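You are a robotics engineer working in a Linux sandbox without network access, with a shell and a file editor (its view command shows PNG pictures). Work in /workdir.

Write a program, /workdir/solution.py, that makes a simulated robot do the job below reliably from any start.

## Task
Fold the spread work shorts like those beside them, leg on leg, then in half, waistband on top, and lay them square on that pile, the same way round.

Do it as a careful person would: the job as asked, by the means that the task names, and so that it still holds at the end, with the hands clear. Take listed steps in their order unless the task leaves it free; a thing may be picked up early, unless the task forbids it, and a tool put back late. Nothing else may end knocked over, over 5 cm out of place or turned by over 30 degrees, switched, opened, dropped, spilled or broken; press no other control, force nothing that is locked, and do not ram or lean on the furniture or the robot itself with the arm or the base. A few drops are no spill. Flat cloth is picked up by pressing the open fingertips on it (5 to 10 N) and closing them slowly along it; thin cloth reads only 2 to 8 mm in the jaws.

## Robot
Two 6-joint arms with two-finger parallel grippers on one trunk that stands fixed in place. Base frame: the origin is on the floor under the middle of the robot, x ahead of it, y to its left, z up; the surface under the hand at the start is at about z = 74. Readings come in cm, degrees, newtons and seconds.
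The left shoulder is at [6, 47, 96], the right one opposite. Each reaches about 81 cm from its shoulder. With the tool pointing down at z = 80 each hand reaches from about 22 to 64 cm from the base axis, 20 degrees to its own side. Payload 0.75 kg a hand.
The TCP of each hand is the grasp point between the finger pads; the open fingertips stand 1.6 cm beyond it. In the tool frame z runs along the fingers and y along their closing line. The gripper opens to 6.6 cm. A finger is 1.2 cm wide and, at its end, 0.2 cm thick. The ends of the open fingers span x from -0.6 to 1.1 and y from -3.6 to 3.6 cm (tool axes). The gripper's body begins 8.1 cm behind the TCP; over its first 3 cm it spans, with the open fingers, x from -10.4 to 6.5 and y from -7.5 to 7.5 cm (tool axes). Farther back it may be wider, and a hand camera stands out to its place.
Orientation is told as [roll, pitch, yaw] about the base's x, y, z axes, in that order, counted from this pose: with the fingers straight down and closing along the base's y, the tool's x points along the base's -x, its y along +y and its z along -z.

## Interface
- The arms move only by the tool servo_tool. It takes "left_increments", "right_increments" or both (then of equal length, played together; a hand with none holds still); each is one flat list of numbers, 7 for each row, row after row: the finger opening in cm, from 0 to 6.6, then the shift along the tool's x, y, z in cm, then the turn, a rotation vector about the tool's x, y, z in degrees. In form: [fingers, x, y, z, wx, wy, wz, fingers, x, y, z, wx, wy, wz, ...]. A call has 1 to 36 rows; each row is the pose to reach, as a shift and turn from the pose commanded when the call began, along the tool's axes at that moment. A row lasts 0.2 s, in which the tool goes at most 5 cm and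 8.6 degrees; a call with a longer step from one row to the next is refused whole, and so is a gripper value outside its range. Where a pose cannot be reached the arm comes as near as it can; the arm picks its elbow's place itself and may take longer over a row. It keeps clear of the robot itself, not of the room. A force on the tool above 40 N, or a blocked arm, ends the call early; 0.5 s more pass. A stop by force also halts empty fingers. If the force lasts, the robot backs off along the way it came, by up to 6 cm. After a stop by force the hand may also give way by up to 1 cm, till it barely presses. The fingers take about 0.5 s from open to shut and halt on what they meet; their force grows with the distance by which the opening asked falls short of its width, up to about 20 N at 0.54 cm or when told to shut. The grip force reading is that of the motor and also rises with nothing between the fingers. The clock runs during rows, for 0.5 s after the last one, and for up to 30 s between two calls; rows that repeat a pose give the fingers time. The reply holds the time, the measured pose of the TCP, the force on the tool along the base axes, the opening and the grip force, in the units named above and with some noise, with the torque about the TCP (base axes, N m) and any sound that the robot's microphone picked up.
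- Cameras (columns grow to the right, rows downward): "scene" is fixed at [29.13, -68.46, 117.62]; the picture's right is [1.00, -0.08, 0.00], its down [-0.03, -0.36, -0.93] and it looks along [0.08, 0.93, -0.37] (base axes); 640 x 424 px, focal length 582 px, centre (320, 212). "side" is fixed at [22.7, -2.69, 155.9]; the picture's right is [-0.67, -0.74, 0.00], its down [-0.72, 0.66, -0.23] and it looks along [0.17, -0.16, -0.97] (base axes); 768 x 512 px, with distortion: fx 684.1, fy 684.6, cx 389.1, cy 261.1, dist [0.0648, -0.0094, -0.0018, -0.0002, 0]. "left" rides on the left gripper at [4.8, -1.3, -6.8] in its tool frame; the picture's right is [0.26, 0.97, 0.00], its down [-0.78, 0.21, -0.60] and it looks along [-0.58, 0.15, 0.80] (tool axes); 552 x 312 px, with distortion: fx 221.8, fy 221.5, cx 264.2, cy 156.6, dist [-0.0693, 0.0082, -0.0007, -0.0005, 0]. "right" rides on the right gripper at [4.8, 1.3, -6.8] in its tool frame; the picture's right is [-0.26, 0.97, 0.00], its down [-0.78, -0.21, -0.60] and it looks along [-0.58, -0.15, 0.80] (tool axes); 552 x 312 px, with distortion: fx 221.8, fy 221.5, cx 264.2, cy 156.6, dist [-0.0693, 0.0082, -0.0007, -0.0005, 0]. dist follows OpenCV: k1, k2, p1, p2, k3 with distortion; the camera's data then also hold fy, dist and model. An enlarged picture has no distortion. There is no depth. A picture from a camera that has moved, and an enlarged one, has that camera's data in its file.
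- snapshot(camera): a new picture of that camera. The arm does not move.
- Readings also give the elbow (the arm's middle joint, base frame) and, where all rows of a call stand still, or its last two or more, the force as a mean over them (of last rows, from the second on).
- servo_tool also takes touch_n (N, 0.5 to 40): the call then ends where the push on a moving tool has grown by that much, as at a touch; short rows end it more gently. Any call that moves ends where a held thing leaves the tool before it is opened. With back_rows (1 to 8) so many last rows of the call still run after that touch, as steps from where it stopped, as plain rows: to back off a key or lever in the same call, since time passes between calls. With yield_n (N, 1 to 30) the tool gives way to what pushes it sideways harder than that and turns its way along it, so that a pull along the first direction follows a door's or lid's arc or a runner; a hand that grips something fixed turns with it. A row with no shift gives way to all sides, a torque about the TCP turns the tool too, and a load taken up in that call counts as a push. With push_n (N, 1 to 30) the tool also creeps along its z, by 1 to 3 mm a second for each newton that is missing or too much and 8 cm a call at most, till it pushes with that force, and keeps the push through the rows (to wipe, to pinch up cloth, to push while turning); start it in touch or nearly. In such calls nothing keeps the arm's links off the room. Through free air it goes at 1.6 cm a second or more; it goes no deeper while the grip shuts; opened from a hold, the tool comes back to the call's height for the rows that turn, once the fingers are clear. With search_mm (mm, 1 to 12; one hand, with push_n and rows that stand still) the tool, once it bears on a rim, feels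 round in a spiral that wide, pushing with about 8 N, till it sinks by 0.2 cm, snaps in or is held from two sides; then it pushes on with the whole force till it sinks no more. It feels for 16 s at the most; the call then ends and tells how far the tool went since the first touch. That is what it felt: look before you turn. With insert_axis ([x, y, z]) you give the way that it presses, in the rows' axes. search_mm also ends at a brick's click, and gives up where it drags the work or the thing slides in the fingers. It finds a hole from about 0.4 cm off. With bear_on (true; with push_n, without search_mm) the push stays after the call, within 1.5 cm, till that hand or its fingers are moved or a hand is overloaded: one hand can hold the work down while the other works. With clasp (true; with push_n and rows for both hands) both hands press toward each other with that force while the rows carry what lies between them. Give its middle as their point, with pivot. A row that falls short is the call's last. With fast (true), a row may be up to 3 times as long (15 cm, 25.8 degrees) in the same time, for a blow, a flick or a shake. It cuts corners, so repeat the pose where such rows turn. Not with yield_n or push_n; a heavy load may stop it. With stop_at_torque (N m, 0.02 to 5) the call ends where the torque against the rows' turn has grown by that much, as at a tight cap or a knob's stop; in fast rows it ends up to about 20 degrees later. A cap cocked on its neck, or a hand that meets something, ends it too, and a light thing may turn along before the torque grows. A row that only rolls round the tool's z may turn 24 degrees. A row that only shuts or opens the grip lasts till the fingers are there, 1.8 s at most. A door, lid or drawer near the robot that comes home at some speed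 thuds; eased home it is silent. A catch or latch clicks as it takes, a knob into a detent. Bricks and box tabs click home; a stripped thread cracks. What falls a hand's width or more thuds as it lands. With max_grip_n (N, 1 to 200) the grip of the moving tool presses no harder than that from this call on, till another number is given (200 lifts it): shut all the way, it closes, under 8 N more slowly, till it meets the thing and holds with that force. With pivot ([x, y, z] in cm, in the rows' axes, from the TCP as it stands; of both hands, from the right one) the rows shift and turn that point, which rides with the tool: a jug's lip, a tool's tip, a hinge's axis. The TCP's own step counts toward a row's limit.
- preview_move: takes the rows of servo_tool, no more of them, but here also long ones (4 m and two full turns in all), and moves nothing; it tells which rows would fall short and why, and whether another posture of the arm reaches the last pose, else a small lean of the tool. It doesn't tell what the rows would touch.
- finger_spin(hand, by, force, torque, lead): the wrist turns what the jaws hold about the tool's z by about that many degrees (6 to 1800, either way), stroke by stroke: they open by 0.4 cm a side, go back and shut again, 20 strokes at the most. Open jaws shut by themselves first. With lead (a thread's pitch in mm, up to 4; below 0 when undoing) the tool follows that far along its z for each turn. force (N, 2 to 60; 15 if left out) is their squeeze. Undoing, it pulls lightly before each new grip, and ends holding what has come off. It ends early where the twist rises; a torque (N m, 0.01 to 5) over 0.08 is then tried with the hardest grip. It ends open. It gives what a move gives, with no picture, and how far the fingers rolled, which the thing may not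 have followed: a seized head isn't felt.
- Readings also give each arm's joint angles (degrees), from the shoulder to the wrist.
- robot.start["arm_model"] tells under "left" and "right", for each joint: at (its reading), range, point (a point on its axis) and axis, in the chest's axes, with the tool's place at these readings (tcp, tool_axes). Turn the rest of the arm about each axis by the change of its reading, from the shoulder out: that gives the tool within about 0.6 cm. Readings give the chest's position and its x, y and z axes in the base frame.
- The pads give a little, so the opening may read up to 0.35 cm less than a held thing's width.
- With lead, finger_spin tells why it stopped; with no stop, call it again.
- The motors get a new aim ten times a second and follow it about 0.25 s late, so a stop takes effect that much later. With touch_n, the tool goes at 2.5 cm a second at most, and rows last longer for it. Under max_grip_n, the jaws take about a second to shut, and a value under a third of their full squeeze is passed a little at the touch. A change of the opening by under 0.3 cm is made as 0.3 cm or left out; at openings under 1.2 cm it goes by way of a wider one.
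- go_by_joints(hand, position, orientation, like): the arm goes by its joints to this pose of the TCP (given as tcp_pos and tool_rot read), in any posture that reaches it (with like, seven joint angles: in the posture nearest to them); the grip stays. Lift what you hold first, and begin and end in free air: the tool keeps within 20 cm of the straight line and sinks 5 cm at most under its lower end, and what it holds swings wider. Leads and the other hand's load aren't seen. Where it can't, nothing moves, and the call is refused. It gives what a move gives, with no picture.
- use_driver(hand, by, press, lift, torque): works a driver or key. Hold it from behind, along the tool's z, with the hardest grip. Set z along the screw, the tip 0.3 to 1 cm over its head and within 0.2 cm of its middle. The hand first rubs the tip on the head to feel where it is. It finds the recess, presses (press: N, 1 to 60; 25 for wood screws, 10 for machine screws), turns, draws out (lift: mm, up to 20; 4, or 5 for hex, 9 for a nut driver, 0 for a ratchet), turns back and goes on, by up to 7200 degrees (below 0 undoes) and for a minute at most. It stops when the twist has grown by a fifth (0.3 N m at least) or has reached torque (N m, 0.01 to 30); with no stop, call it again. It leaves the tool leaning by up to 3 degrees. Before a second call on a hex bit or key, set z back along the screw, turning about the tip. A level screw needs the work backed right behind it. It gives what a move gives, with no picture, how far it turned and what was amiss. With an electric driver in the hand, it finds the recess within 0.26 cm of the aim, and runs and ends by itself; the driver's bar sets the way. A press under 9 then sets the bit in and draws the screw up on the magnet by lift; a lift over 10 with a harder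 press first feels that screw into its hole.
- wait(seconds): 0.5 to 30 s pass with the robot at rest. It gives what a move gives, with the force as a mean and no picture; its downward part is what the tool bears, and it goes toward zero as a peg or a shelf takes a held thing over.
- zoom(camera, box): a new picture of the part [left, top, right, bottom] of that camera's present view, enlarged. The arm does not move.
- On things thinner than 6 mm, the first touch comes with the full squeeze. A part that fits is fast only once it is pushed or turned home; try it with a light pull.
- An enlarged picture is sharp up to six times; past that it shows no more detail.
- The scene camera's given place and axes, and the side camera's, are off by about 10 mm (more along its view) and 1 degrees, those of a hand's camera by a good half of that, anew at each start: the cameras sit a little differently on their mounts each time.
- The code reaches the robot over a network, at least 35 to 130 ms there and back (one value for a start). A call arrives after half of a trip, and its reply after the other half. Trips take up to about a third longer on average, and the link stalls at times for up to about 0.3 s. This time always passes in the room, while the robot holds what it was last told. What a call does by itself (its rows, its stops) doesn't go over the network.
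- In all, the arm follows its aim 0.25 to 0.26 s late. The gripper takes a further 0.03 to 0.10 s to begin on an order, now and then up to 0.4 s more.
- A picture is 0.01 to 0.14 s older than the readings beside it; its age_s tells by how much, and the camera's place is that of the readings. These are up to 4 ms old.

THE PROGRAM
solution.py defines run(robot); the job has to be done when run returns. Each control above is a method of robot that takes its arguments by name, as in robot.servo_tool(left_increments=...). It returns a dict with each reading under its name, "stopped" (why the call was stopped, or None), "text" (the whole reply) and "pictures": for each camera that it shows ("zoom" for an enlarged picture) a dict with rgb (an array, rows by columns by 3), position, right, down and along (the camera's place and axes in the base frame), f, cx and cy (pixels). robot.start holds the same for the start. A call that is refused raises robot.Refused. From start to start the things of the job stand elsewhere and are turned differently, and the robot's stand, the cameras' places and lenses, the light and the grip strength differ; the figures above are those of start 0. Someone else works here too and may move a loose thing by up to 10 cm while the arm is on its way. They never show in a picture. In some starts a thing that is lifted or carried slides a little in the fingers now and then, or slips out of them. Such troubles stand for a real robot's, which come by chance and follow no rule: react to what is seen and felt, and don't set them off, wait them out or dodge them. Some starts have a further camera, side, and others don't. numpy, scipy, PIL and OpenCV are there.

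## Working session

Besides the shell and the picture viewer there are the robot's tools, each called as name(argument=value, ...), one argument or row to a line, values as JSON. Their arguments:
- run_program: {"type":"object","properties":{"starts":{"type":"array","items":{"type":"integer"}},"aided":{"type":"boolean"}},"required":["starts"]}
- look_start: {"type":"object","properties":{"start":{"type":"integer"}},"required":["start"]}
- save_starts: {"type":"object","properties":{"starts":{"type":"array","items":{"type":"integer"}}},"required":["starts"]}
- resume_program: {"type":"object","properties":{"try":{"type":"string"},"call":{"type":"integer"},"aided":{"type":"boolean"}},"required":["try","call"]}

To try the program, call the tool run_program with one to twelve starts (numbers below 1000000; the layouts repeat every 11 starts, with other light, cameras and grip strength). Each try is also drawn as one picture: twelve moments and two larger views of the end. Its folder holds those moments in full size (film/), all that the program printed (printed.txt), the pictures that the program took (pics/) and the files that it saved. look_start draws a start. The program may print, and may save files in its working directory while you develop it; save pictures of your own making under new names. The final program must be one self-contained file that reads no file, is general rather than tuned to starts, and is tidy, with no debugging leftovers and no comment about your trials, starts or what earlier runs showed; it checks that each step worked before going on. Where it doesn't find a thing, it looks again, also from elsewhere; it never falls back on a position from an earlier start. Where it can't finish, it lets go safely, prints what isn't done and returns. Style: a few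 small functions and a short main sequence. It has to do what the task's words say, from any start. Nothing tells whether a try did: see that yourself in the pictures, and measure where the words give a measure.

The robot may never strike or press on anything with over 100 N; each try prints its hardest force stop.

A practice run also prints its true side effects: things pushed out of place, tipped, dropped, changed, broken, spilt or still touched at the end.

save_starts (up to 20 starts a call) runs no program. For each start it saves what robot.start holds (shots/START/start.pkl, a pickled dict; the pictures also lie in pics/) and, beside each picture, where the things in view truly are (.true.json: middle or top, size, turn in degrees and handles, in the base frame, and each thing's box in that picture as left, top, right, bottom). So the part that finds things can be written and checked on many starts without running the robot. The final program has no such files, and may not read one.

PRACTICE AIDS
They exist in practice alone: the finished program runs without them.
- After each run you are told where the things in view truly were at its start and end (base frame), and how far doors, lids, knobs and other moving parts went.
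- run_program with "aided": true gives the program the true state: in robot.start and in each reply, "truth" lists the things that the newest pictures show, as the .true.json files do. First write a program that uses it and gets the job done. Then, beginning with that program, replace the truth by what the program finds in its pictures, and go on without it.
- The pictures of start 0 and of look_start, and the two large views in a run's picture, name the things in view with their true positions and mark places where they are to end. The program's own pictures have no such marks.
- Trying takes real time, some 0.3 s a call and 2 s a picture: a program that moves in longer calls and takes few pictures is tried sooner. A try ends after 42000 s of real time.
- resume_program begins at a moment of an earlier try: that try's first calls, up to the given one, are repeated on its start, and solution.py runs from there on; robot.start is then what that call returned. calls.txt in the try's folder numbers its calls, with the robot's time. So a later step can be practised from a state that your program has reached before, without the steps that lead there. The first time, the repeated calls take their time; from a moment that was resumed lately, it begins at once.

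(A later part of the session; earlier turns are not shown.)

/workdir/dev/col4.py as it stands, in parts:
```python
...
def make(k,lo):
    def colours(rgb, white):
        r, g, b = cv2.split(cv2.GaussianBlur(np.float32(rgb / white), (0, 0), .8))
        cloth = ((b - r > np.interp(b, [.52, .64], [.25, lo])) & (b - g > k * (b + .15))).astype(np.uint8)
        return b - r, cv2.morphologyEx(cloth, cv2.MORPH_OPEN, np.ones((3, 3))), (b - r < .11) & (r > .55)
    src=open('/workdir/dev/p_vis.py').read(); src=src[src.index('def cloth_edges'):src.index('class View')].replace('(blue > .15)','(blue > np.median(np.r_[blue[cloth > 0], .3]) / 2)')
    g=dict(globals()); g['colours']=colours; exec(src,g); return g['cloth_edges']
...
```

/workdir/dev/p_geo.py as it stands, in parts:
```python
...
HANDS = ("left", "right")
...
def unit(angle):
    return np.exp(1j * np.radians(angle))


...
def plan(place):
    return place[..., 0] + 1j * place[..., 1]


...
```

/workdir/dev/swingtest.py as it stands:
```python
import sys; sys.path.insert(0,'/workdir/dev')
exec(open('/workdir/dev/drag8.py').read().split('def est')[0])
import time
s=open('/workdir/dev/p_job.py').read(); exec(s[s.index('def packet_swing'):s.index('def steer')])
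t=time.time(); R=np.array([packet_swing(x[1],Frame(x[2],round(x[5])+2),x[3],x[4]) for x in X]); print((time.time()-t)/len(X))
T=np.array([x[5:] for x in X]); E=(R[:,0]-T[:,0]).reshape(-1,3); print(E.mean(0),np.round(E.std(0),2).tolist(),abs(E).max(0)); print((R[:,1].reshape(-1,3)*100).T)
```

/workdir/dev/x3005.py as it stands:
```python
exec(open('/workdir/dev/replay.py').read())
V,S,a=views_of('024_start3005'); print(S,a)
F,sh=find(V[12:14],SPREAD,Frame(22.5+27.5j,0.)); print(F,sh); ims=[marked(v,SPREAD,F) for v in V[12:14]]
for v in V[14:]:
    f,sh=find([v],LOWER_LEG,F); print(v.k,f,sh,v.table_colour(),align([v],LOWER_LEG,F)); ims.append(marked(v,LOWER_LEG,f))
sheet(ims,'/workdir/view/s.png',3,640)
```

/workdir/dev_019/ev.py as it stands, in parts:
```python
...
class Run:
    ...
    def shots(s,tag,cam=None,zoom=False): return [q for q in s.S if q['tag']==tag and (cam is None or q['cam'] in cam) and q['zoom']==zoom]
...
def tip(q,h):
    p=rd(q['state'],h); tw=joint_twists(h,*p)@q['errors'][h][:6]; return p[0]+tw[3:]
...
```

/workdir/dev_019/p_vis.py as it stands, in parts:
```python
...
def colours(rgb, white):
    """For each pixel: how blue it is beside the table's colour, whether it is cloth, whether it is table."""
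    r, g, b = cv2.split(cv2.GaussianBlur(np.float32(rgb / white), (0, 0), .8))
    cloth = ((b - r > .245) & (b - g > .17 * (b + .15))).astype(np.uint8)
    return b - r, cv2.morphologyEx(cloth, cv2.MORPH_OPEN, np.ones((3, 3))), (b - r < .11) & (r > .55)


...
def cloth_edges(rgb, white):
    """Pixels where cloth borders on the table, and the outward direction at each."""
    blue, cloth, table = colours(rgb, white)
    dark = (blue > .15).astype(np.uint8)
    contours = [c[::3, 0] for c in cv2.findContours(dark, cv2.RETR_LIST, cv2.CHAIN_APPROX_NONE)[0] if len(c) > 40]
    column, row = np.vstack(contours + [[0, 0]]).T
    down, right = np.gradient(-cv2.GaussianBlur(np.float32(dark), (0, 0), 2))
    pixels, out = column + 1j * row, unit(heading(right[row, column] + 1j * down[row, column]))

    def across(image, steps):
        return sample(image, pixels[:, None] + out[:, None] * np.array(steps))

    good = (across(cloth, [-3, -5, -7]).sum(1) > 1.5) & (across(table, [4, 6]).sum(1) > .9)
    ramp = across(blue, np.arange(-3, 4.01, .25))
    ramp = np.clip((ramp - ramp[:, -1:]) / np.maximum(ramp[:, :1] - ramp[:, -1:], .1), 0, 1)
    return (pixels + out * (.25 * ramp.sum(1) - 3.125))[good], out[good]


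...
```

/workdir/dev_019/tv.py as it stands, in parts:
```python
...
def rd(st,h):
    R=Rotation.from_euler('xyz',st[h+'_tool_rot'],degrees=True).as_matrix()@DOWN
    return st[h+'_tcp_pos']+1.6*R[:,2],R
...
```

View /workdir/view/s.png

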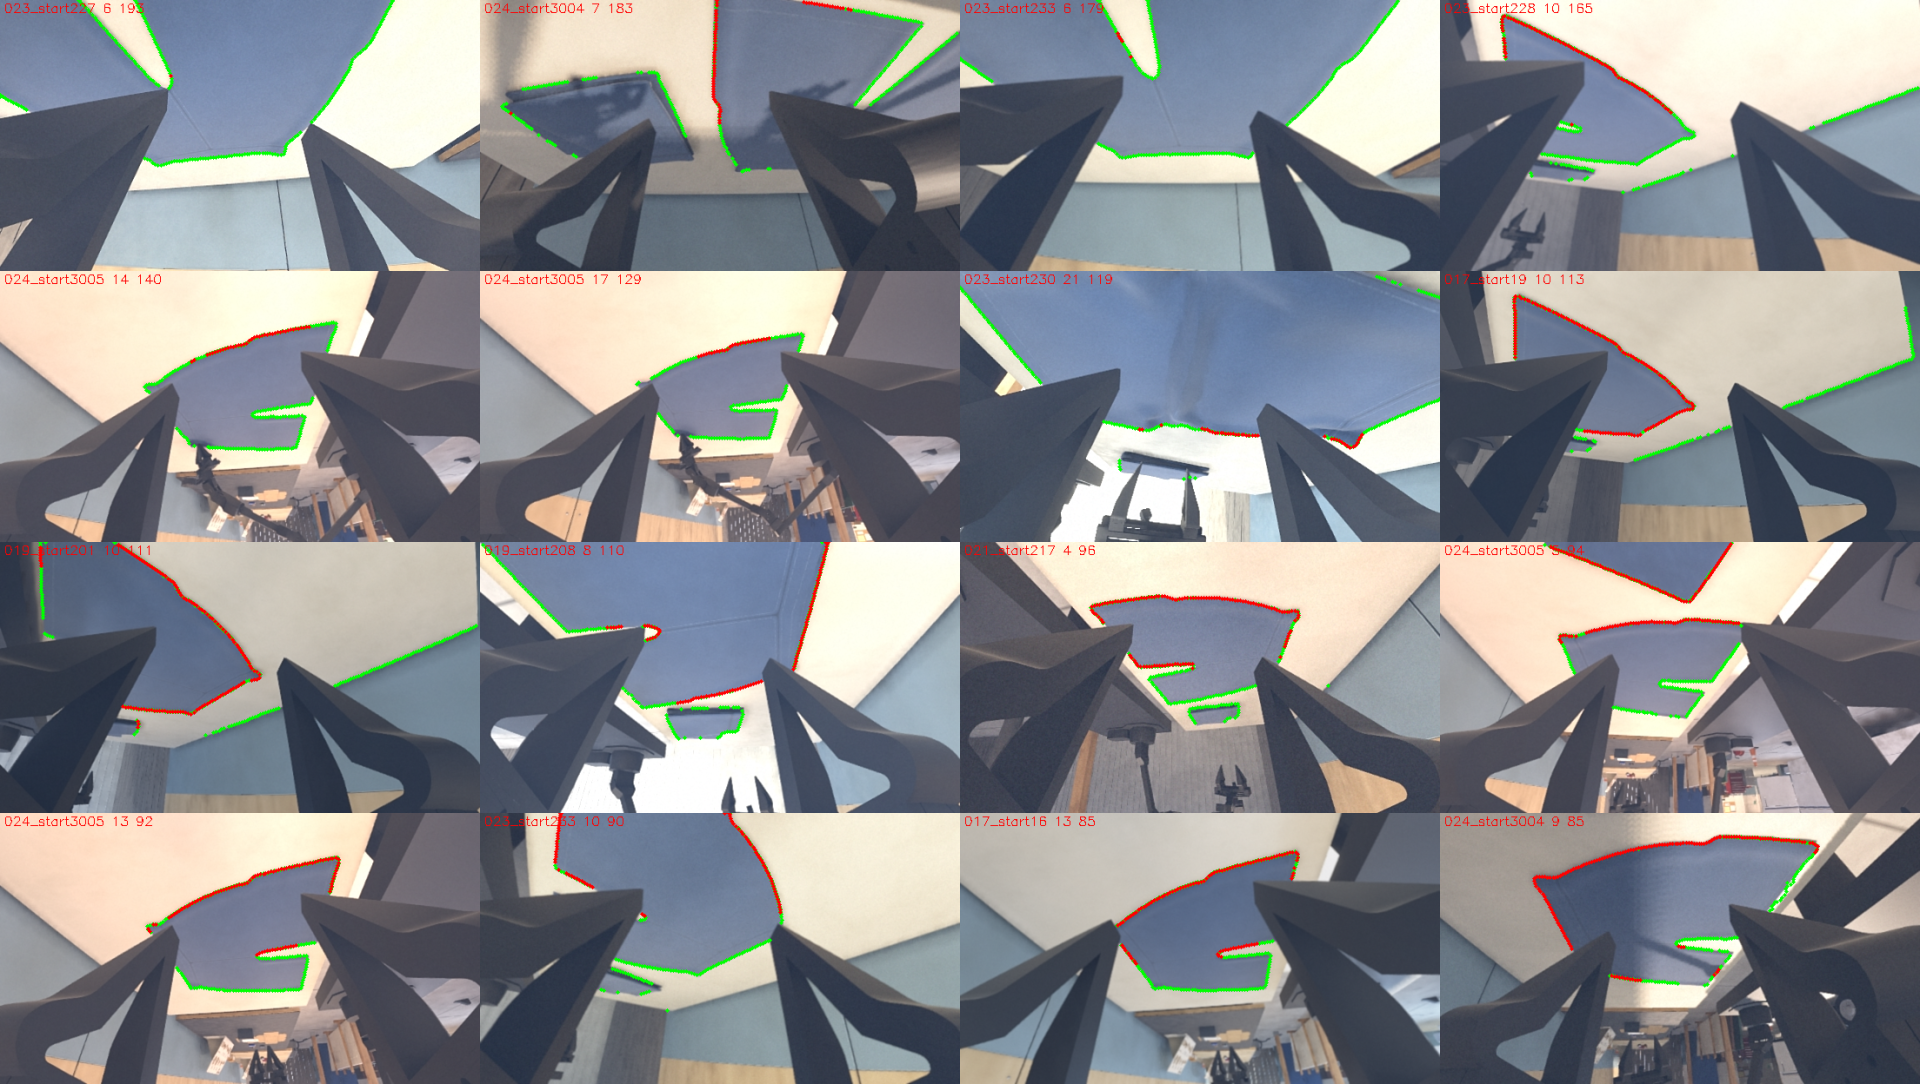

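```bash
cd /workdir/dev && cp p_vis.py p_vis_old.py && python3 - <<'E'
s=open('p_vis.py').read()
s=s.replace('''    """For each pixel: how blue it is beside the table's colour, whether it is cloth, whether it is table."""
''','''    """For each pixel: how blue it is beside the table's colour, whether it is cloth, whether it is table.

    The robot is bluish too, but darker than the cloth; the floor is greener.
    """
''')
s=s.replace("cloth = ((b - r > .245) & (b - g > .17 * (b + .15))).astype(np.uint8)","cloth = ((b - r > np.interp(b, [.52, .64], [.25, .12])) & (b - g > .15 * (b + .15))).astype(np.uint8)")
s=s.replace("dark = (blue > .15).astype(np.uint8)","dark = (blue > np.median(np.r_[blue[cloth > 0], .3]) / 2).astype(np.uint8)")
open('p_vis.py','w').write(s)
E
cat > col6.py <<'E'
import sys,os; sys.path.insert(0,'/workdir/dev')
from ev import *
from multiprocessing import Pool
def lib(vis):
    g={}; exec(''.join(open('/workdir/dev/'+f).read() for f in ('p_geo.py',vis,'p_mot.py','p_drag.py','p_job.py')),g); return g
LIBS=[(lib('p_vis_old.py'),1),(lib('p_vis.py'),1),(lib('p_vis.py'),1.2)]
def one(n):
    r=Run(n); out=[]
    for g,gain in LIBS:
        F=g['Frame']; E={h:np.zeros(12) for h in HANDS}; o={}
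        def V(Q): return [g['View'](q['cam'],dict(q['pic'],rgb=np.uint8(np.clip(q['pic']['rgb']*float(gain),0,255))),rd(q['state'],q['cam']),E) for q in Q]
        def S(tag,cam=HANDS): return V(r.shots(tag,cam))
        v=S('survey')[:12]; s,a=g['calibrate'](v,g['SPREAD'],g['vote'](v,g['SPREAD'],F(23,0),30,32),E); o['agree .88']=(s,a); o['survey .7']=g['align'](v,g['SPREAD'],s)
        v=S('slide_into_reach')[-2:]
        if v: o['spread .5']=g['find'](v,g['SPREAD'],F(23+27.5j,0)); s=o['spread .5'][0]
        o['leg1 .45']=g['find'](S('lay_waist_over',['right'])[-1:],g['LOWER_LEG'],s); s=o['leg1 .45'][0]
        o['loose .55']=g['find'](S('lay_hem_over',['left'])[:1],g['LOOSE_LEG'],F(s(24+25j)-g['HEM']*unit(s.angle-47),s.angle-47),12,24)
        o['leg2 .45']=g['find'](S('lay_hem_over',['right'])[-1:],g['LOWER_LEG'],s); s=o['leg2 .45'][0]
        v=S('check_leg_on_leg')[-2:]; o['lol .4']=g['find'](v,g['LEG_ON_LEG'],s); o['lol excess 5.5']=(s,g['excess'](v,g['LEG_ON_LEG'],o['lol .4'][0]))
        v=S('find_pile'); o['pile1 .45']=g['find'](v[:1],g['PILE'],F(47-50j,0),26,32); o['pile2 .65']=g['find'](v[-1:],g['PILE'],o['pile1 .45'][0]); P=o['pile2 .65'][0]
        q=r.shots('fold_in_half',['left'])[-1]; b=plan(tip(q,'right')); o['packet .5']=g['find'](V([q]),g['PACKET'],F(F(b,7)(25+24.5j),7),5)
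        v=S('check_pile')[-1:]
        if v: o['end .3']=g['find'](v,g['PILE'],P,6,8); o['end excess 4']=(P,g['excess'](v,g['PILE'],o['end .3'][0]))
        out.append({k:(complex(f.origin),float(f.angle),float(x)) for k,(f,x) in o.items()})
    return out
if __name__=='__main__':
    names=[os.path.basename(d) for p in('019','021','023') for d in sorted(glob.glob(f'/workdir/runs/{p}_start*'))]
    R=Pool(2).map(one,names); np.set_printoptions(precision=2)
    for k in R[0][0]:
        X=np.array([[o[k] for o in r] for r in R if k in r[0]]); line=k.ljust(15)
        for j in range(3):
            line+=' | '+str(np.percentile(X[:,j,2].real,[0,50,100]))
            if j: d=X[:,j,0]-X[:,0,0]; line+=f' d {np.round(d.mean(),2)} max {abs(d).max():.1f} ang {abs(X[:,j,1]-X[:,0,1]).max():.1f}'
        print(line)
E
time OMP_NUM_THREADS=1 python3 col6.py; python3 x3005.py; python3 swingtest.py | head -2
```

```text
agree .88       | [0.95 0.98 0.99] | [0.95 0.98 0.98] d (-0.01+0.01j) max 0.1 ang 0.2 | [0.95 0.97 0.98] d (0.05+0.01j) max 0.2 ang 0.1
survey .7       | [0.87 1.   1.  ] | [0.96 1.   1.  ] d (-0.01+0.01j) max 0.1 ang 0.2 | [0.92 1.   1.  ] d (0.05+0.01j) max 0.2 ang 0.1
spread .5       | [0.57 0.7  0.88] | [0.68 0.8  0.88] d -0.01j max 0.1 ang 0.3 | [0.48 0.74 0.88] d (0.02+0.05j) max 0.6 ang 2.0
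leg1 .45        | [0.56 0.73 0.84] | [0.65 0.73 0.84] d (-0.01+0.01j) max 0.1 ang 0.2 | [0.14 0.73 0.82] d (-0.2+0.06j) max 9.9 ang 5.2
loose .55       | [0.84 0.88 0.95] | [0.84 0.88 0.91] d (-0+0.01j) max 0.2 ang 0.4 | [0.78 0.88 0.95] d (0.02+0.01j) max 0.2 ang 0.3
leg2 .45        | [0.49 0.65 0.75] | [0.56 0.67 0.77] d (-0.01+0.01j) max 0.1 ang 0.2 | [0.22 0.67 0.77] d (0.05+0.06j) max 0.3 ang 0.2
lol .4          | [0.71 0.85 0.96] | [0.79 0.91 0.96] d (-0.08-0.03j) max 0.6 ang 1.1 | [0.75 0.91 0.96] d (-0.01+0j) max 0.6 ang 0.8
lol excess 5.5  | [1.05 1.44 1.81] | [0.95 1.46 5.59] d (-0.01+0.01j) max 0.1 ang 0.2 | [0.9  1.41 5.52] d (0.05+0.06j) max 0.3 ang 0.2
pile1 .45       | [0.6  0.89 1.  ] | [0.62 0.89 1.  ] d (-0.03+0.02j) max 0.2 ang 0.4 | [0.63 0.88 1.  ] d (-0.06-0.01j) max 1.1 ang 0.7
pile2 .65       | [0.82 0.94 1.  ] | [0.83 0.94 1.02] d (-0+0.01j) max 0.1 ang 0.3 | [0.87 0.94 1.02] d (0.02-0.02j) max 0.2 ang 0.2
packet .5       | [0.77 1.03 1.03] | [0.92 1.03 1.03] d (-0.01+0.01j) max 0.4 ang 1.2 | [0.1  1.03 1.03] d (0.06+0.02j) max 0.7 ang 1.1
end .3          | [0.47 0.6  0.73] | [0.47 0.58 0.76] d (-0.14-0.01j) max 2.9 ang 11.8 | [0.4  0.58 0.76] d (-0.05-0.05j) max 1.8 ang 7.0
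end excess 4    | [1.68 2.62 4.23] | [1.65 2.66 4.04] d (-0+0.01j) max 0.1 ang 0.3 | [1.76 2.64 4.02] d (0.02-0.02j) max 0.2 ang 0.2
Frame(origin=(22.33521645741656+12.178722230091978j), angle=np.float64(-0.135748151082929)) 0.9758751182592242
Frame(origin=np.complex128(22.634359368827912+26.956797702962998j), angle=np.float64(-0.7593000813164109)) 0.8252631578947368
034 Frame(origin=np.complex128(24.173759814719524+28.387574362971865j), angle=np.float64(-2.218673052121888)) 0.7505330490405118 [255. 242. 216.] (Frame(origin=np.complex128(24.173759797999203+28.387574361211968j), angle=np.float64(-2.2186730563128525)), 0.7505330490405118)
036 Frame(origin=np.complex128(24.059652867787026+28.403388980852398j), angle=np.float64(-2.269934257172721)) 0.8187633262260128 [255. 253. 227.] (Frame(origin=np.complex128(24.059624612797926+28.40338280517666j), angle=np.float64(-2.2699331864609884)), 0.8187633262260128)
038 Frame(origin=np.complex128(24.277039961047528+28.342598652157346j), angle=np.float64(-2.3321014272694027)) 0.7334754797441365 [255. 243. 217.] (Frame(origin=np.complex128(24.277039931895928+28.34259865586495j), angle=np.float64(-2.332101463818587)), 0.7334754797441365)
040 Frame(origin=np.complex128(24.205363141206863+28.457256076531454j), angle=np.float64(-2.2043063135202496)) 0.7164179104477612 [255.  241.  214.5] (Frame(origin=np.complex128(24.205363002911895+28.45725605208201j), angle=np.float64(-2.2043063108139895)), 0.7164179104477612)
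0.1420498509560862
[1.4 0.7 0.5] [1.49, 0.87, 1.01] [7.5 3.2 3.2]
real	0m41.670s
user	1m12.165s
sys	0m2.109s
```

```bash
cd /workdir; cat dev/col6.py; echo ------; cat dev/replay.py; echo -----; cat dev/col5.py; ls runs | tail -20
```

```text
import sys,os; sys.path.insert(0,'/workdir/dev')
from ev import *
from multiprocessing import Pool
def lib(vis):
    g={}; exec(''.join(open('/workdir/dev/'+f).read() for f in ('p_geo.py',vis,'p_mot.py','p_drag.py','p_job.py')),g); return g
LIBS=[(lib('p_vis_old.py'),1),(lib('p_vis.py'),1),(lib('p_vis.py'),1.2)]
def one(n):
    r=Run(n); out=[]
    for g,gain in LIBS:
        F=g['Frame']; E={h:np.zeros(12) for h in HANDS}; o={}
        def V(Q): return [g['View'](q['cam'],dict(q['pic'],rgb=np.uint8(np.clip(q['pic']['rgb']*float(gain),0,255))),rd(q['state'],q['cam']),E) for q in Q]
        def S(tag,cam=HANDS): return V(r.shots(tag,cam))
        v=S('survey')[:12]; s,a=g['calibrate'](v,g['SPREAD'],g['vote'](v,g['SPREAD'],F(23,0),30,32),E); o['agree .88']=(s,a); o['survey .7']=g['align'](v,g['SPREAD'],s)
        v=S('slide_into_reach')[-2:]
        if v: o['spread .5']=g['find'](v,g['SPREAD'],F(23+27.5j,0)); s=o['spread .5'][0]
        o['leg1 .45']=g['find'](S('lay_waist_over',['right'])[-1:],g['LOWER_LEG'],s); s=o['leg1 .45'][0]
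        o['loose .55']=g['find'](S('lay_hem_over',['left'])[:1],g['LOOSE_LEG'],F(s(24+25j)-g['HEM']*unit(s.angle-47),s.angle-47),12,24)
        o['leg2 .45']=g['find'](S('lay_hem_over',['right'])[-1:],g['LOWER_LEG'],s); s=o['leg2 .45'][0]
        v=S('check_leg_on_leg')[-2:]; o['lol .4']=g['find'](v,g['LEG_ON_LEG'],s); o['lol excess 5.5']=(s,g['excess'](v,g['LEG_ON_LEG'],o['lol .4'][0]))
        v=S('find_pile'); o['pile1 .45']=g['find'](v[:1],g['PILE'],F(47-50j,0),26,32); o['pile2 .65']=g['find'](v[-1:],g['PILE'],o['pile1 .45'][0]); P=o['pile2 .65'][0]
        q=r.shots('fold_in_half',['left'])[-1]; b=plan(tip(q,'right')); o['packet .5']=g['find'](V([q]),g['PACKET'],F(F(b,7)(25+24.5j),7),5)
        v=S('check_pile')[-1:]
        if v: o['end .3']=g['find'](v,g['PILE'],P,6,8); o['end excess 4']=(P,g['excess'](v,g['PILE'],o['end .3'][0]))
        out.append({k:(complex(f.origin),float(f.angle),float(x)) for k,(f,x) in o.items()})
    return out
if __name__=='__main__':
    names=[os.path.basename(d) for p in('019','021','023') for d in sorted(glob.glob(f'/workdir/runs/{p}_start*'))]
    R=Pool(2).map(one,names); np.set_printoptions(precision=2)
    for k in R[0][0]:
        X=np.array([[o[k] for o in r] for r in R if k in r[0]]); line=k.ljust(15)
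        for j in range(3):
            line+=' | '+str(np.percentile(X[:,j,2].real,[0,50,100]))
            if j: d=X[:,j,0]-X[:,0,0]; line+=f' d {np.round(d.mean(),2)} max {abs(d).max():.1f} ang {abs(X[:,j,1]-X[:,0,1]).max():.1f}'
        print(line)
------
# views of an unaided run, rebuilt from its saved pictures
import sys,json,os; sys.path.insert(0,'/workdir/dev')
from ev import *
exec(open('/workdir/dev/p_mot.py').read()+open('/workdir/dev/p_drag.py').read()+open('/workdir/dev/p_job.py').read())
from PIL import Image
ST=pickle.load(open('/workdir/shots/0/start.pkl','rb'))
def mount(st,h):
    tip,R=rd(st,h); p=st['pictures'][h]; return R.T@(np.array(p['position'])-tip), R.T@np.array([p[k] for k in('right','down','along')]).T
def views_of(run):
    s=run.split('start')[-1]; st=pickle.load(open(f'/workdir/shots/{s}/start.pkl','rb')) if os.path.exists(f'/workdir/shots/{s}') else ST
    errors={h:np.zeros(12) for h in HANDS}; V=[]
    for f in sorted(glob.glob(f'/workdir/runs/{run}/pics/*.json')):
        k,h=os.path.basename(f)[:-5].split('_')[:2]
        if k=='000' or h not in HANDS: continue
        p=json.load(open(f)); p['rgb']=np.array(Image.open(f[:-4]+'png').convert('RGB')); p['position']=np.array(p['position'])
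        m,M=mount(st,h); R=Rotation.from_matrix(np.array([p[k] for k in('right','down','along')]).T@M.T).as_matrix()
        V.append(View(h,p,(p['position']-R@m,R),errors)); V[-1].k=k
    shorts,agree=calibrate(V[:12],SPREAD,vote(V[:12],SPREAD,Frame(23,0),30,32),errors)
    return V,shorts,agree
def marked(v,outline=None,frame=None):
    im=v.picture['rgb'].copy(); pts,n,d=v.edges(CLOTH_Z); px=v.pixels(pts,CLOTH_Z) if len(pts) else []
    if outline is not None:
        for p in v.pixels(frame(outline.points[::4]),outline.z): cv2.circle(im,(int(p.real),int(p.imag)),1,(255,255,0),-1)
    for p,dd in zip(px,d): cv2.circle(im,(int(p.real),int(p.imag)),1,(255,0,0) if dd<.8 else (0,255,0),-1)
    return im
-----
exec(open('/workdir/dev/col4.py').read().split("if __name__")[0])
R=pickle.load(open('/tmp/col4.pkl','rb')); name=sys.argv[1]
order=sorted(range(len(R)),key=lambda j:-R[j][1,name][2]); ims=[]; G=View.__init__.__globals__
for j in order[:int(sys.argv[2])*16:int(sys.argv[2])]:
    n,i,h,p,pose,e=A[j]; im=p['rgb'].copy()
    for f,c in ((RULES[name],(0,255,0)),(old_edges,(255,0,0))):
        G['cloth_edges']=f; v=View(h,p,pose,e); pts,_,d=v.edges(74.5); pts=pts[(d<.8)&work(pts)]
        for q in (v.pixels(pts,74.5) if len(pts) else []): cv2.circle(im,(int(q.real),int(q.imag)),2,c,-1)
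    cv2.putText(im,f'{n} {i} {R[j][1,name][2]}',(4,14),0,.5,(255,0,0),1); ims.append(im)
sheet(ims,'/workdir/view/s.png',4,480)
023_start228
023_start229
023_start230
023_start231
023_start232
023_start233
023_start234
023_start235
024_start3001
024_start3002
024_start3003
024_start3004
024_start3005
024_start3006
024_start3007
024_start3008
024_start3009
024_start3010
024_start3011
024_start3012
```

```bash
cd /workdir; cat dev/p_geo.py dev/p_vis.py
```

```text
"""Fold the spread shorts leg on leg and in half, and lay them square on the pile.

Lengths are cm and angles degrees. A point on the table is a complex number x + iy. A hand's
pose is (place of the fingertips, tool axes), as they truly are in the base frame.
"""
from itertools import product
from typing import NamedTuple

import cv2
import numpy as np
from scipy.optimize import least_squares
from scipy.spatial import cKDTree
from scipy.spatial.transform import Rotation

HANDS = ("left", "right")
SHOULDER = {"left": np.array([6., 47., 96.]), "right": np.array([6., -47., 96.])}
UPPER_ARM, FOREARM, WRIST_TO_TIP, TCP_TO_TIP = 30.6, 30., 21.6, 1.6
DOWN, UP = np.diag([-1., 1., -1.]), np.array([0., 0., 1.])
OPEN = 6.6
TABLE_Z, CLOTH_Z, PILE_Z = 74., 74.3, 77.2


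class Trouble(Exception):
    """A step could not be done."""


# ---------------------------------------------------------------- geometry

def unit(angle):
    return np.exp(1j * np.radians(angle))


def heading(direction):
    return np.degrees(np.angle(direction))


def wrap(angle, period=360):
    return (angle + period / 2) % period - period / 2


def xyz(point, z=0.):
    return np.array([point.real, point.imag, z])


def plan(place):
    return place[..., 0] + 1j * place[..., 1]


def rotation(vector):
    return cv2.Rodrigues(np.radians(vector))[0]


def turn_of(matrix):
    return Rotation.from_matrix(matrix).as_rotvec(degrees=True)


class Frame(NamedTuple):
    """Where a thing lies on the table; called with one of its own points, it gives that point's place."""
    origin: complex
    angle: float

    def __call__(self, point):
        return self.origin + unit(self.angle) * point

    def own(self, point):
        return (point - self.origin) / unit(self.angle)


def tool(yaw, lean=0., toward=0.):
    """Tool axes with the fingers pointing down and then leaning toward a heading."""
    return rotation(xyz(-1j * unit(toward)) * lean) @ rotation(UP * yaw) @ DOWN


def outward(hand, point):
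    return heading(point - plan(SHOULDER[hand]))


def slack(hand, tip, axes):
    """How much farther from its shoulder the wrist could go."""
    wrist = tip - WRIST_TO_TIP * axes[:, 2] - SHOULDER[hand]
    if wrist[2] > 9:
        return UPPER_ARM + FOREARM - .2 - np.linalg.norm(wrist)
    return UPPER_ARM - .4 + np.sqrt(max(0., FOREARM ** 2 - (4.6 - wrist[2]) ** 2)) - abs(plan(wrist))


def leaning(hand, tip, axes, toward):
    """The pose leaned toward a heading as far as it takes for the arm to reach it."""
    hinge, leans = xyz(-1j * unit(toward)), np.arange(0, 66., 5.)
    room = np.maximum.accumulate([slack(hand, tip, rotation(hinge * lean) @ axes) for lean in leans])
    lean = np.interp(min(2., room[-1] - .3), room, leans)
    return tip - xyz(unit(toward)) * max(0., 1.2 - room[-1]), rotation(hinge * lean) @ axes


def reach(hand, point, z, yaw, lean=0., level=False):
    """A pose at this point that leans away from the shoulder no more than it has to.

    With level, it leans so that both fingertips stay at the same height.
    """
    toward = outward(hand, point)
    if level:
        toward += wrap(yaw - toward, 180)
    return leaning(hand, xyz(point, z), tool(yaw, lean, toward), toward)


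def viewpoint(hand, point, z, target):
    """A pose at this point whose camera sees the target between the open fingers."""
    toward = heading(target - point)
    lean = np.degrees(np.arctan2(abs(target - point) + 5, z + 8 - TABLE_Z)) - 24
    return xyz(point, z), tool(toward + (-14 if hand == "left" else 14), lean, toward)


def joint_twists(hand, tip, axes):
    """Turn and shift of the fingertips (rows) for one degree of each of the arm's joints (columns)."""
    shoulder, wrist = SHOULDER[hand], tip - WRIST_TO_TIP * axes[:, 2]
    span = np.linalg.norm(wrist - shoulder)
    along, hinge = (wrist - shoulder) / span, xyz(1j * unit(outward(hand, plan(wrist))))
    foot = (span ** 2 + UPPER_ARM ** 2 - FOREARM ** 2) / (2 * span)
    elbow = shoulder + foot * along + np.sqrt(max(0., UPPER_ARM ** 2 - foot ** 2)) * np.cross(along, hinge)
    forearm = (wrist - elbow) / FOREARM
    bend = np.cross(forearm, axes[:, 2])
    pins = np.array([UP, hinge, hinge, forearm, bend / max(np.linalg.norm(bend), .1), axes[:, 2]])
    return np.vstack([pins.T, np.radians(np.cross(pins, tip - [shoulder, shoulder, elbow, wrist, wrist, wrist])).T])

# ---------------------------------------------------------------- seeing

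def colours(rgb, white):
    """For each pixel: how blue it is beside the table's colour, whether it is cloth, whether it is table.

    The robot is bluish too, but darker than the cloth; the floor is greener.
    """
    r, g, b = cv2.split(cv2.GaussianBlur(np.float32(rgb / white), (0, 0), .8))
    cloth = ((b - r > np.interp(b, [.52, .64], [.25, .12])) & (b - g > .15 * (b + .15))).astype(np.uint8)
    return b - r, cv2.morphologyEx(cloth, cv2.MORPH_OPEN, np.ones((3, 3))), (b - r < .11) & (r > .55)


def sample(image, pixels):
    return cv2.remap(np.float32(image), np.float32(pixels.real), np.float32(pixels.imag), cv2.INTER_LINEAR)


def cloth_edges(rgb, white):
    """Pixels where cloth borders on the table, and the outward direction at each."""
    blue, cloth, table = colours(rgb, white)
    dark = (blue > np.median(np.r_[blue[cloth > 0], .3]) / 2).astype(np.uint8)
    contours = [c[::3, 0] for c in cv2.findContours(dark, cv2.RETR_LIST, cv2.CHAIN_APPROX_NONE)[0] if len(c) > 40]
    column, row = np.vstack(contours + [[0, 0]]).T
    down, right = np.gradient(-cv2.GaussianBlur(np.float32(dark), (0, 0), 2))
    pixels, out = column + 1j * row, unit(heading(right[row, column] + 1j * down[row, column]))

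    def across(image, steps):
        return sample(image, pixels[:, None] + out[:, None] * np.array(steps))

    good = (across(cloth, [-3, -5, -7]).sum(1) > 1.5) & (across(table, [4, 6]).sum(1) > .9)
    ramp = across(blue, np.arange(-3, 4.01, .25))
    ramp = np.clip((ramp - ramp[:, -1:]) / np.maximum(ramp[:, :1] - ramp[:, -1:], .1), 0, 1)
    return (pixels + out * (.25 * ramp.sum(1) - 3.125))[good], out[good]


class View:
    """A picture from a hand's camera with the cloth edges in it."""

    def __init__(self, hand, picture, pose, errors):
        self.hand, self.picture, self.pose, self.errors = hand, picture, pose, errors
        self.twists = joint_twists(hand, *pose)
        self.lens = np.array([[picture["f"], 0, picture["cx"] - .5],
                              [0, picture.get("fy", picture["f"]), picture["cy"] - .5], [0, 0, 1]])
        self.dist = np.array(picture.get("dist", np.zeros(5)), float)
        pixels, out = cloth_edges(picture["rgb"], self.table_colour())
        self.rays, self.outer_rays = self.ray(pixels), self.ray(pixels + out)

    def table_colour(self):
        """The colour of the pale pixels in the work area; the room beyond it may be much brighter."""
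        rgb = self.picture["rgb"]
        row, column = np.mgrid[:rgb.shape[0]:6, :rgb.shape[1]:6].reshape(2, -1)
        place = self.ground(self.ray(column + 1j * row), TABLE_Z)
        inside = (abs(place.real - 52) < 28) & (abs(place.imag + 7) < 63)
        seen = np.float32(rgb[row, column][inside | (inside.sum() < 50)])
        warmth = np.maximum(seen[:, 0] - .5 * seen[:, 2], 0)
        return np.maximum(np.median(seen[warmth >= .55 * np.percentile(warmth, 90)], 0), 1)

    def ray(self, pixels):
        rays = np.ones((len(pixels), 3))
        if len(pixels):
            rays[:, :2] = cv2.undistortPoints(np.c_[pixels.real, pixels.imag][:, None], self.lens, self.dist)[:, 0]
        return rays

    def camera(self):
        """The camera's true place and axes, given the errors of the joints and of its mount."""
        (tip, axes), error = self.pose, self.errors[self.hand]
        twist = self.twists @ error[:6] + np.r_[axes @ error[6:9], axes @ error[9:]]
        turn = rotation(twist[:3])
        place = tip + twist[3:] + turn @ (self.picture["position"] - tip)
        return place, turn @ np.array([self.picture[name] for name in ("right", "down", "along")]).T

    def ground(self, rays, z):
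        place, axes = self.camera()
        rays = rays @ axes.T
        return plan(place) + plan(rays) * (z - place[2]) / np.minimum(rays[:, 2], -1e-3)

    def omit(self, pile):
        """Forget the edges on and close to the pile."""
        keep = off_pile(pile, self.ground(self.rays, PACKET.z)) > 2
        self.rays, self.outer_rays = self.rays[keep], self.outer_rays[keep]
        return self

    def edges(self, z):
        """The edges, taken to lie at height z: their points, outward normals and uncertainty."""
        points = self.ground(self.rays, z)
        step = self.ground(self.outer_rays, z) - points
        along = self.ground(self.rays + np.cross(UP, self.outer_rays - self.rays), z) - points
        normals = 1j * unit(heading(along))
        width = (step / normals).real
        return points, normals * np.sign(width), np.hypot(.7 * width, .15)


def off_pile(pile, points):
    return np.maximum(abs(pile.own(points).real) - 14, abs(pile.own(points).imag) - 16)


def edges_of(views, z):
    return [np.concatenate(part) for part in zip(*(view.edges(z) for view in views))]


class Outline:
    """A thing's border as close points with outward normals, from its corners in clockwise order."""

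    def __init__(self, name, corners, z=CLOTH_Z, closed=True):
        self.name, corners = name, np.array(corners, complex)
        sides = list(zip(corners, np.roll(corners, -1)))[:None if closed else -1]
        runs = [(a + (b - a) * s, 1j * (b - a) / abs(b - a))
                for a, b in sides for s in np.arange(.1, abs(b - a), .25) / abs(b - a)]
        (self.points, self.normals), self.corners, self.z = np.array(runs).T, corners, z
        self.tree = cKDTree(self.key(self.points, self.normals))

    @staticmethod
    def key(points, normals):
        return np.c_[points.real, points.imag, 1.5 * normals.real, 1.5 * normals.imag]

    def pair(self, frame, points, normals, gate):
        """Which of the edge points belong to this outline, and to which of its points."""
        normals = normals / unit(frame.angle)
        index = self.tree.query(self.key(frame.own(points), normals))[1]
        good = (abs(frame.own(points) - self.points[index]) < gate) & ((normals / self.normals[index]).real > .8)
        return good, index[good]

    def misfit(self, frame, points, index):
        return ((frame.own(points) - self.points[index]) / self.normals[index]).real

    def beyond(self, points):
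        """How far these points of its own frame lie outside it."""
        border = np.float32(np.c_[self.corners.real, self.corners.imag])
        return np.array([-cv2.pointPolygonTest(border, (point.real, point.imag), True) for point in points])


def vote(views, outline, guess, radius, swing):
    """The rough frame, near the guess, in which most of the seen edges lie on the outline."""
    points, normals, doubt = edges_of(views, outline.z)
    keep = np.unique(np.round(points[doubt < .8] / 1.5), return_index=True)[1]
    points, normals = points[doubt < .8][keep], normals[doubt < .8][keep]
    bins = np.arange(-radius - .75, radius + 1.5, 1.5)
    best = (0, guess)
    for angle in guess.angle + np.arange(-swing, swing + 1, 4):
        seen, own = np.nonzero((normals[:, None] / (outline.normals[::4] * unit(angle))).real > .95)
        shifts = points[seen] - outline.points[::4][own] * unit(angle) - guess.origin
        votes = cv2.GaussianBlur(np.histogram2d(shifts.real, shifts.imag, bins)[0], (0, 0), .9)
        i, j = np.unravel_index(votes.argmax(), votes.shape)
        if votes[i, j] > best[0]:
            best = (votes[i, j], Frame(guess.origin + complex(bins[i] + .75, bins[j] + .75), angle))
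    return best[1]


def align(views, outline, frame, gates=(3., 2., 1.2, 1.)):
    """Fit the outline to the seen edges; gives its frame and the share of it that was seen there."""
    points, normals, doubt = edges_of(views, outline.z)
    for gate in gates:
        good, index = outline.pair(frame, points, normals, gate)
        for _ in range(3):
            miss = outline.misfit(frame, points[good], index)
            weight = 1 / np.hypot(doubt[good], miss * 1.5 / gate)
            normal, arm = outline.normals[index], outline.points[index]
            rows = np.c_[normal.real, normal.imag, np.radians((1j * arm / normal).real)] * weight[:, None]
            x, y, angle = np.linalg.solve(rows.T @ rows + np.diag([1, 1, .1]), rows.T @ (miss * weight))
            frame = Frame(frame(complex(x, y)), frame.angle + angle)
    return frame, len(np.unique(index // 8)) / (len(outline.points) / 8)


def find(views, outline, guess, radius=12., swing=16):
    return align(views, outline, vote(views, outline, guess, radius, swing))


def calibrate(views, outline, frame, errors):
    """Fit the arms' joint and camera errors so that all views show the outline in one place."""
    spread = np.tile([1., .7, .7, 2.5, 2., 1.7, .45, .45, .45, .4, .4, .4], 2)

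    def take(x):
        errors.update(left=x[:12].copy(), right=x[12:24].copy())
        return Frame(complex(x[24], x[25]), x[26])

    def residuals(x):
        placed = take(x)
        points = np.concatenate([view.ground(view.rays, outline.z) for view in views])[good]
        return np.r_[outline.misfit(placed, points, index) * weight, x[:24] / spread]

    x = np.r_[np.zeros(24), frame.origin.real, frame.origin.imag, frame.angle]
    for gate in (7., 5., 3.5, 2.5, 1.5, 1., .8):
        frame = take(x)
        points, normals, doubt = edges_of(views, outline.z)
        good, index = outline.pair(frame, points, normals, gate * (doubt < .8))
        weight = .3 / np.hypot(doubt[good], outline.misfit(frame, points[good], index) * 1.5 / gate) / max(1, gate)
        x = least_squares(residuals, x, max_nfev=3).x
    frame = take(x)
    points, normals, doubt = edges_of(views, outline.z)
    near, close = (outline.pair(frame, points, normals, gate * (doubt < .8))[0] for gate in (3., .7))
    return frame, close.sum() / max(near.sum(), 1)


def excess(views, outline, frame):
    """How far cloth is seen to stick out beyond the outline."""
    points, _, doubt = edges_of(views, outline.z)
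    beyond = outline.beyond(frame.own(points[doubt < .8]))
    return np.percentile(np.r_[0, beyond[beyond < 12]], 97)


# The left half of the spread shorts from crotch to waist: x runs from the hems to the waistband.
HALF = np.array([19, 18.2 + 1.1j, 16.3 + 1.9j, .1 + 3.6j, 31.7j, 16.8 + 30.4j, 19.2 + 28.7j, 23.9 + 28.3j,
                 29.8 + 26.7j, 35.5 + 24.5j, 40 + 22.3j, 43.8 + 20.1j, 48 + 19.7j, 47.8])
HEM, WAIST = HALF[4], HALF[12]
SPREAD = Outline("the spread shorts", np.r_[HALF, HALF[-2:0:-1].conj()])
LOWER_LEG = Outline("the right leg", HALF[:0:-1].conj(), closed=False)
LOOSE_LEG = Outline("the hem of the left leg", HALF[3:9], closed=False)
LEG_ON_LEG = Outline("the shorts folded leg on leg", HALF[::-1].conj())
# The folded shorts about the corner in which their centre fold meets the waistband.
PACKET = Outline("the folded shorts", [-22 - .7j, -12, 0, -17j], 74.8, closed=False)
# The top of the pile about its middle, with the waistband toward x.
PILE = Outline("the pile", [13.3 + 15.1j, 13 - 3.8j, 8.9 - 4.1j, 5.9 - 5.9j, 5.9 - 13.3j, 4.6 - 13.9j, 4.2 - 15.2j,
                            -6.8 - 14.3j, -11.4 - 13.4j, -13.8 - 12j, -15 - 9.9j, -13.1 + 15.6j, 15.1j], 76.6)
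```

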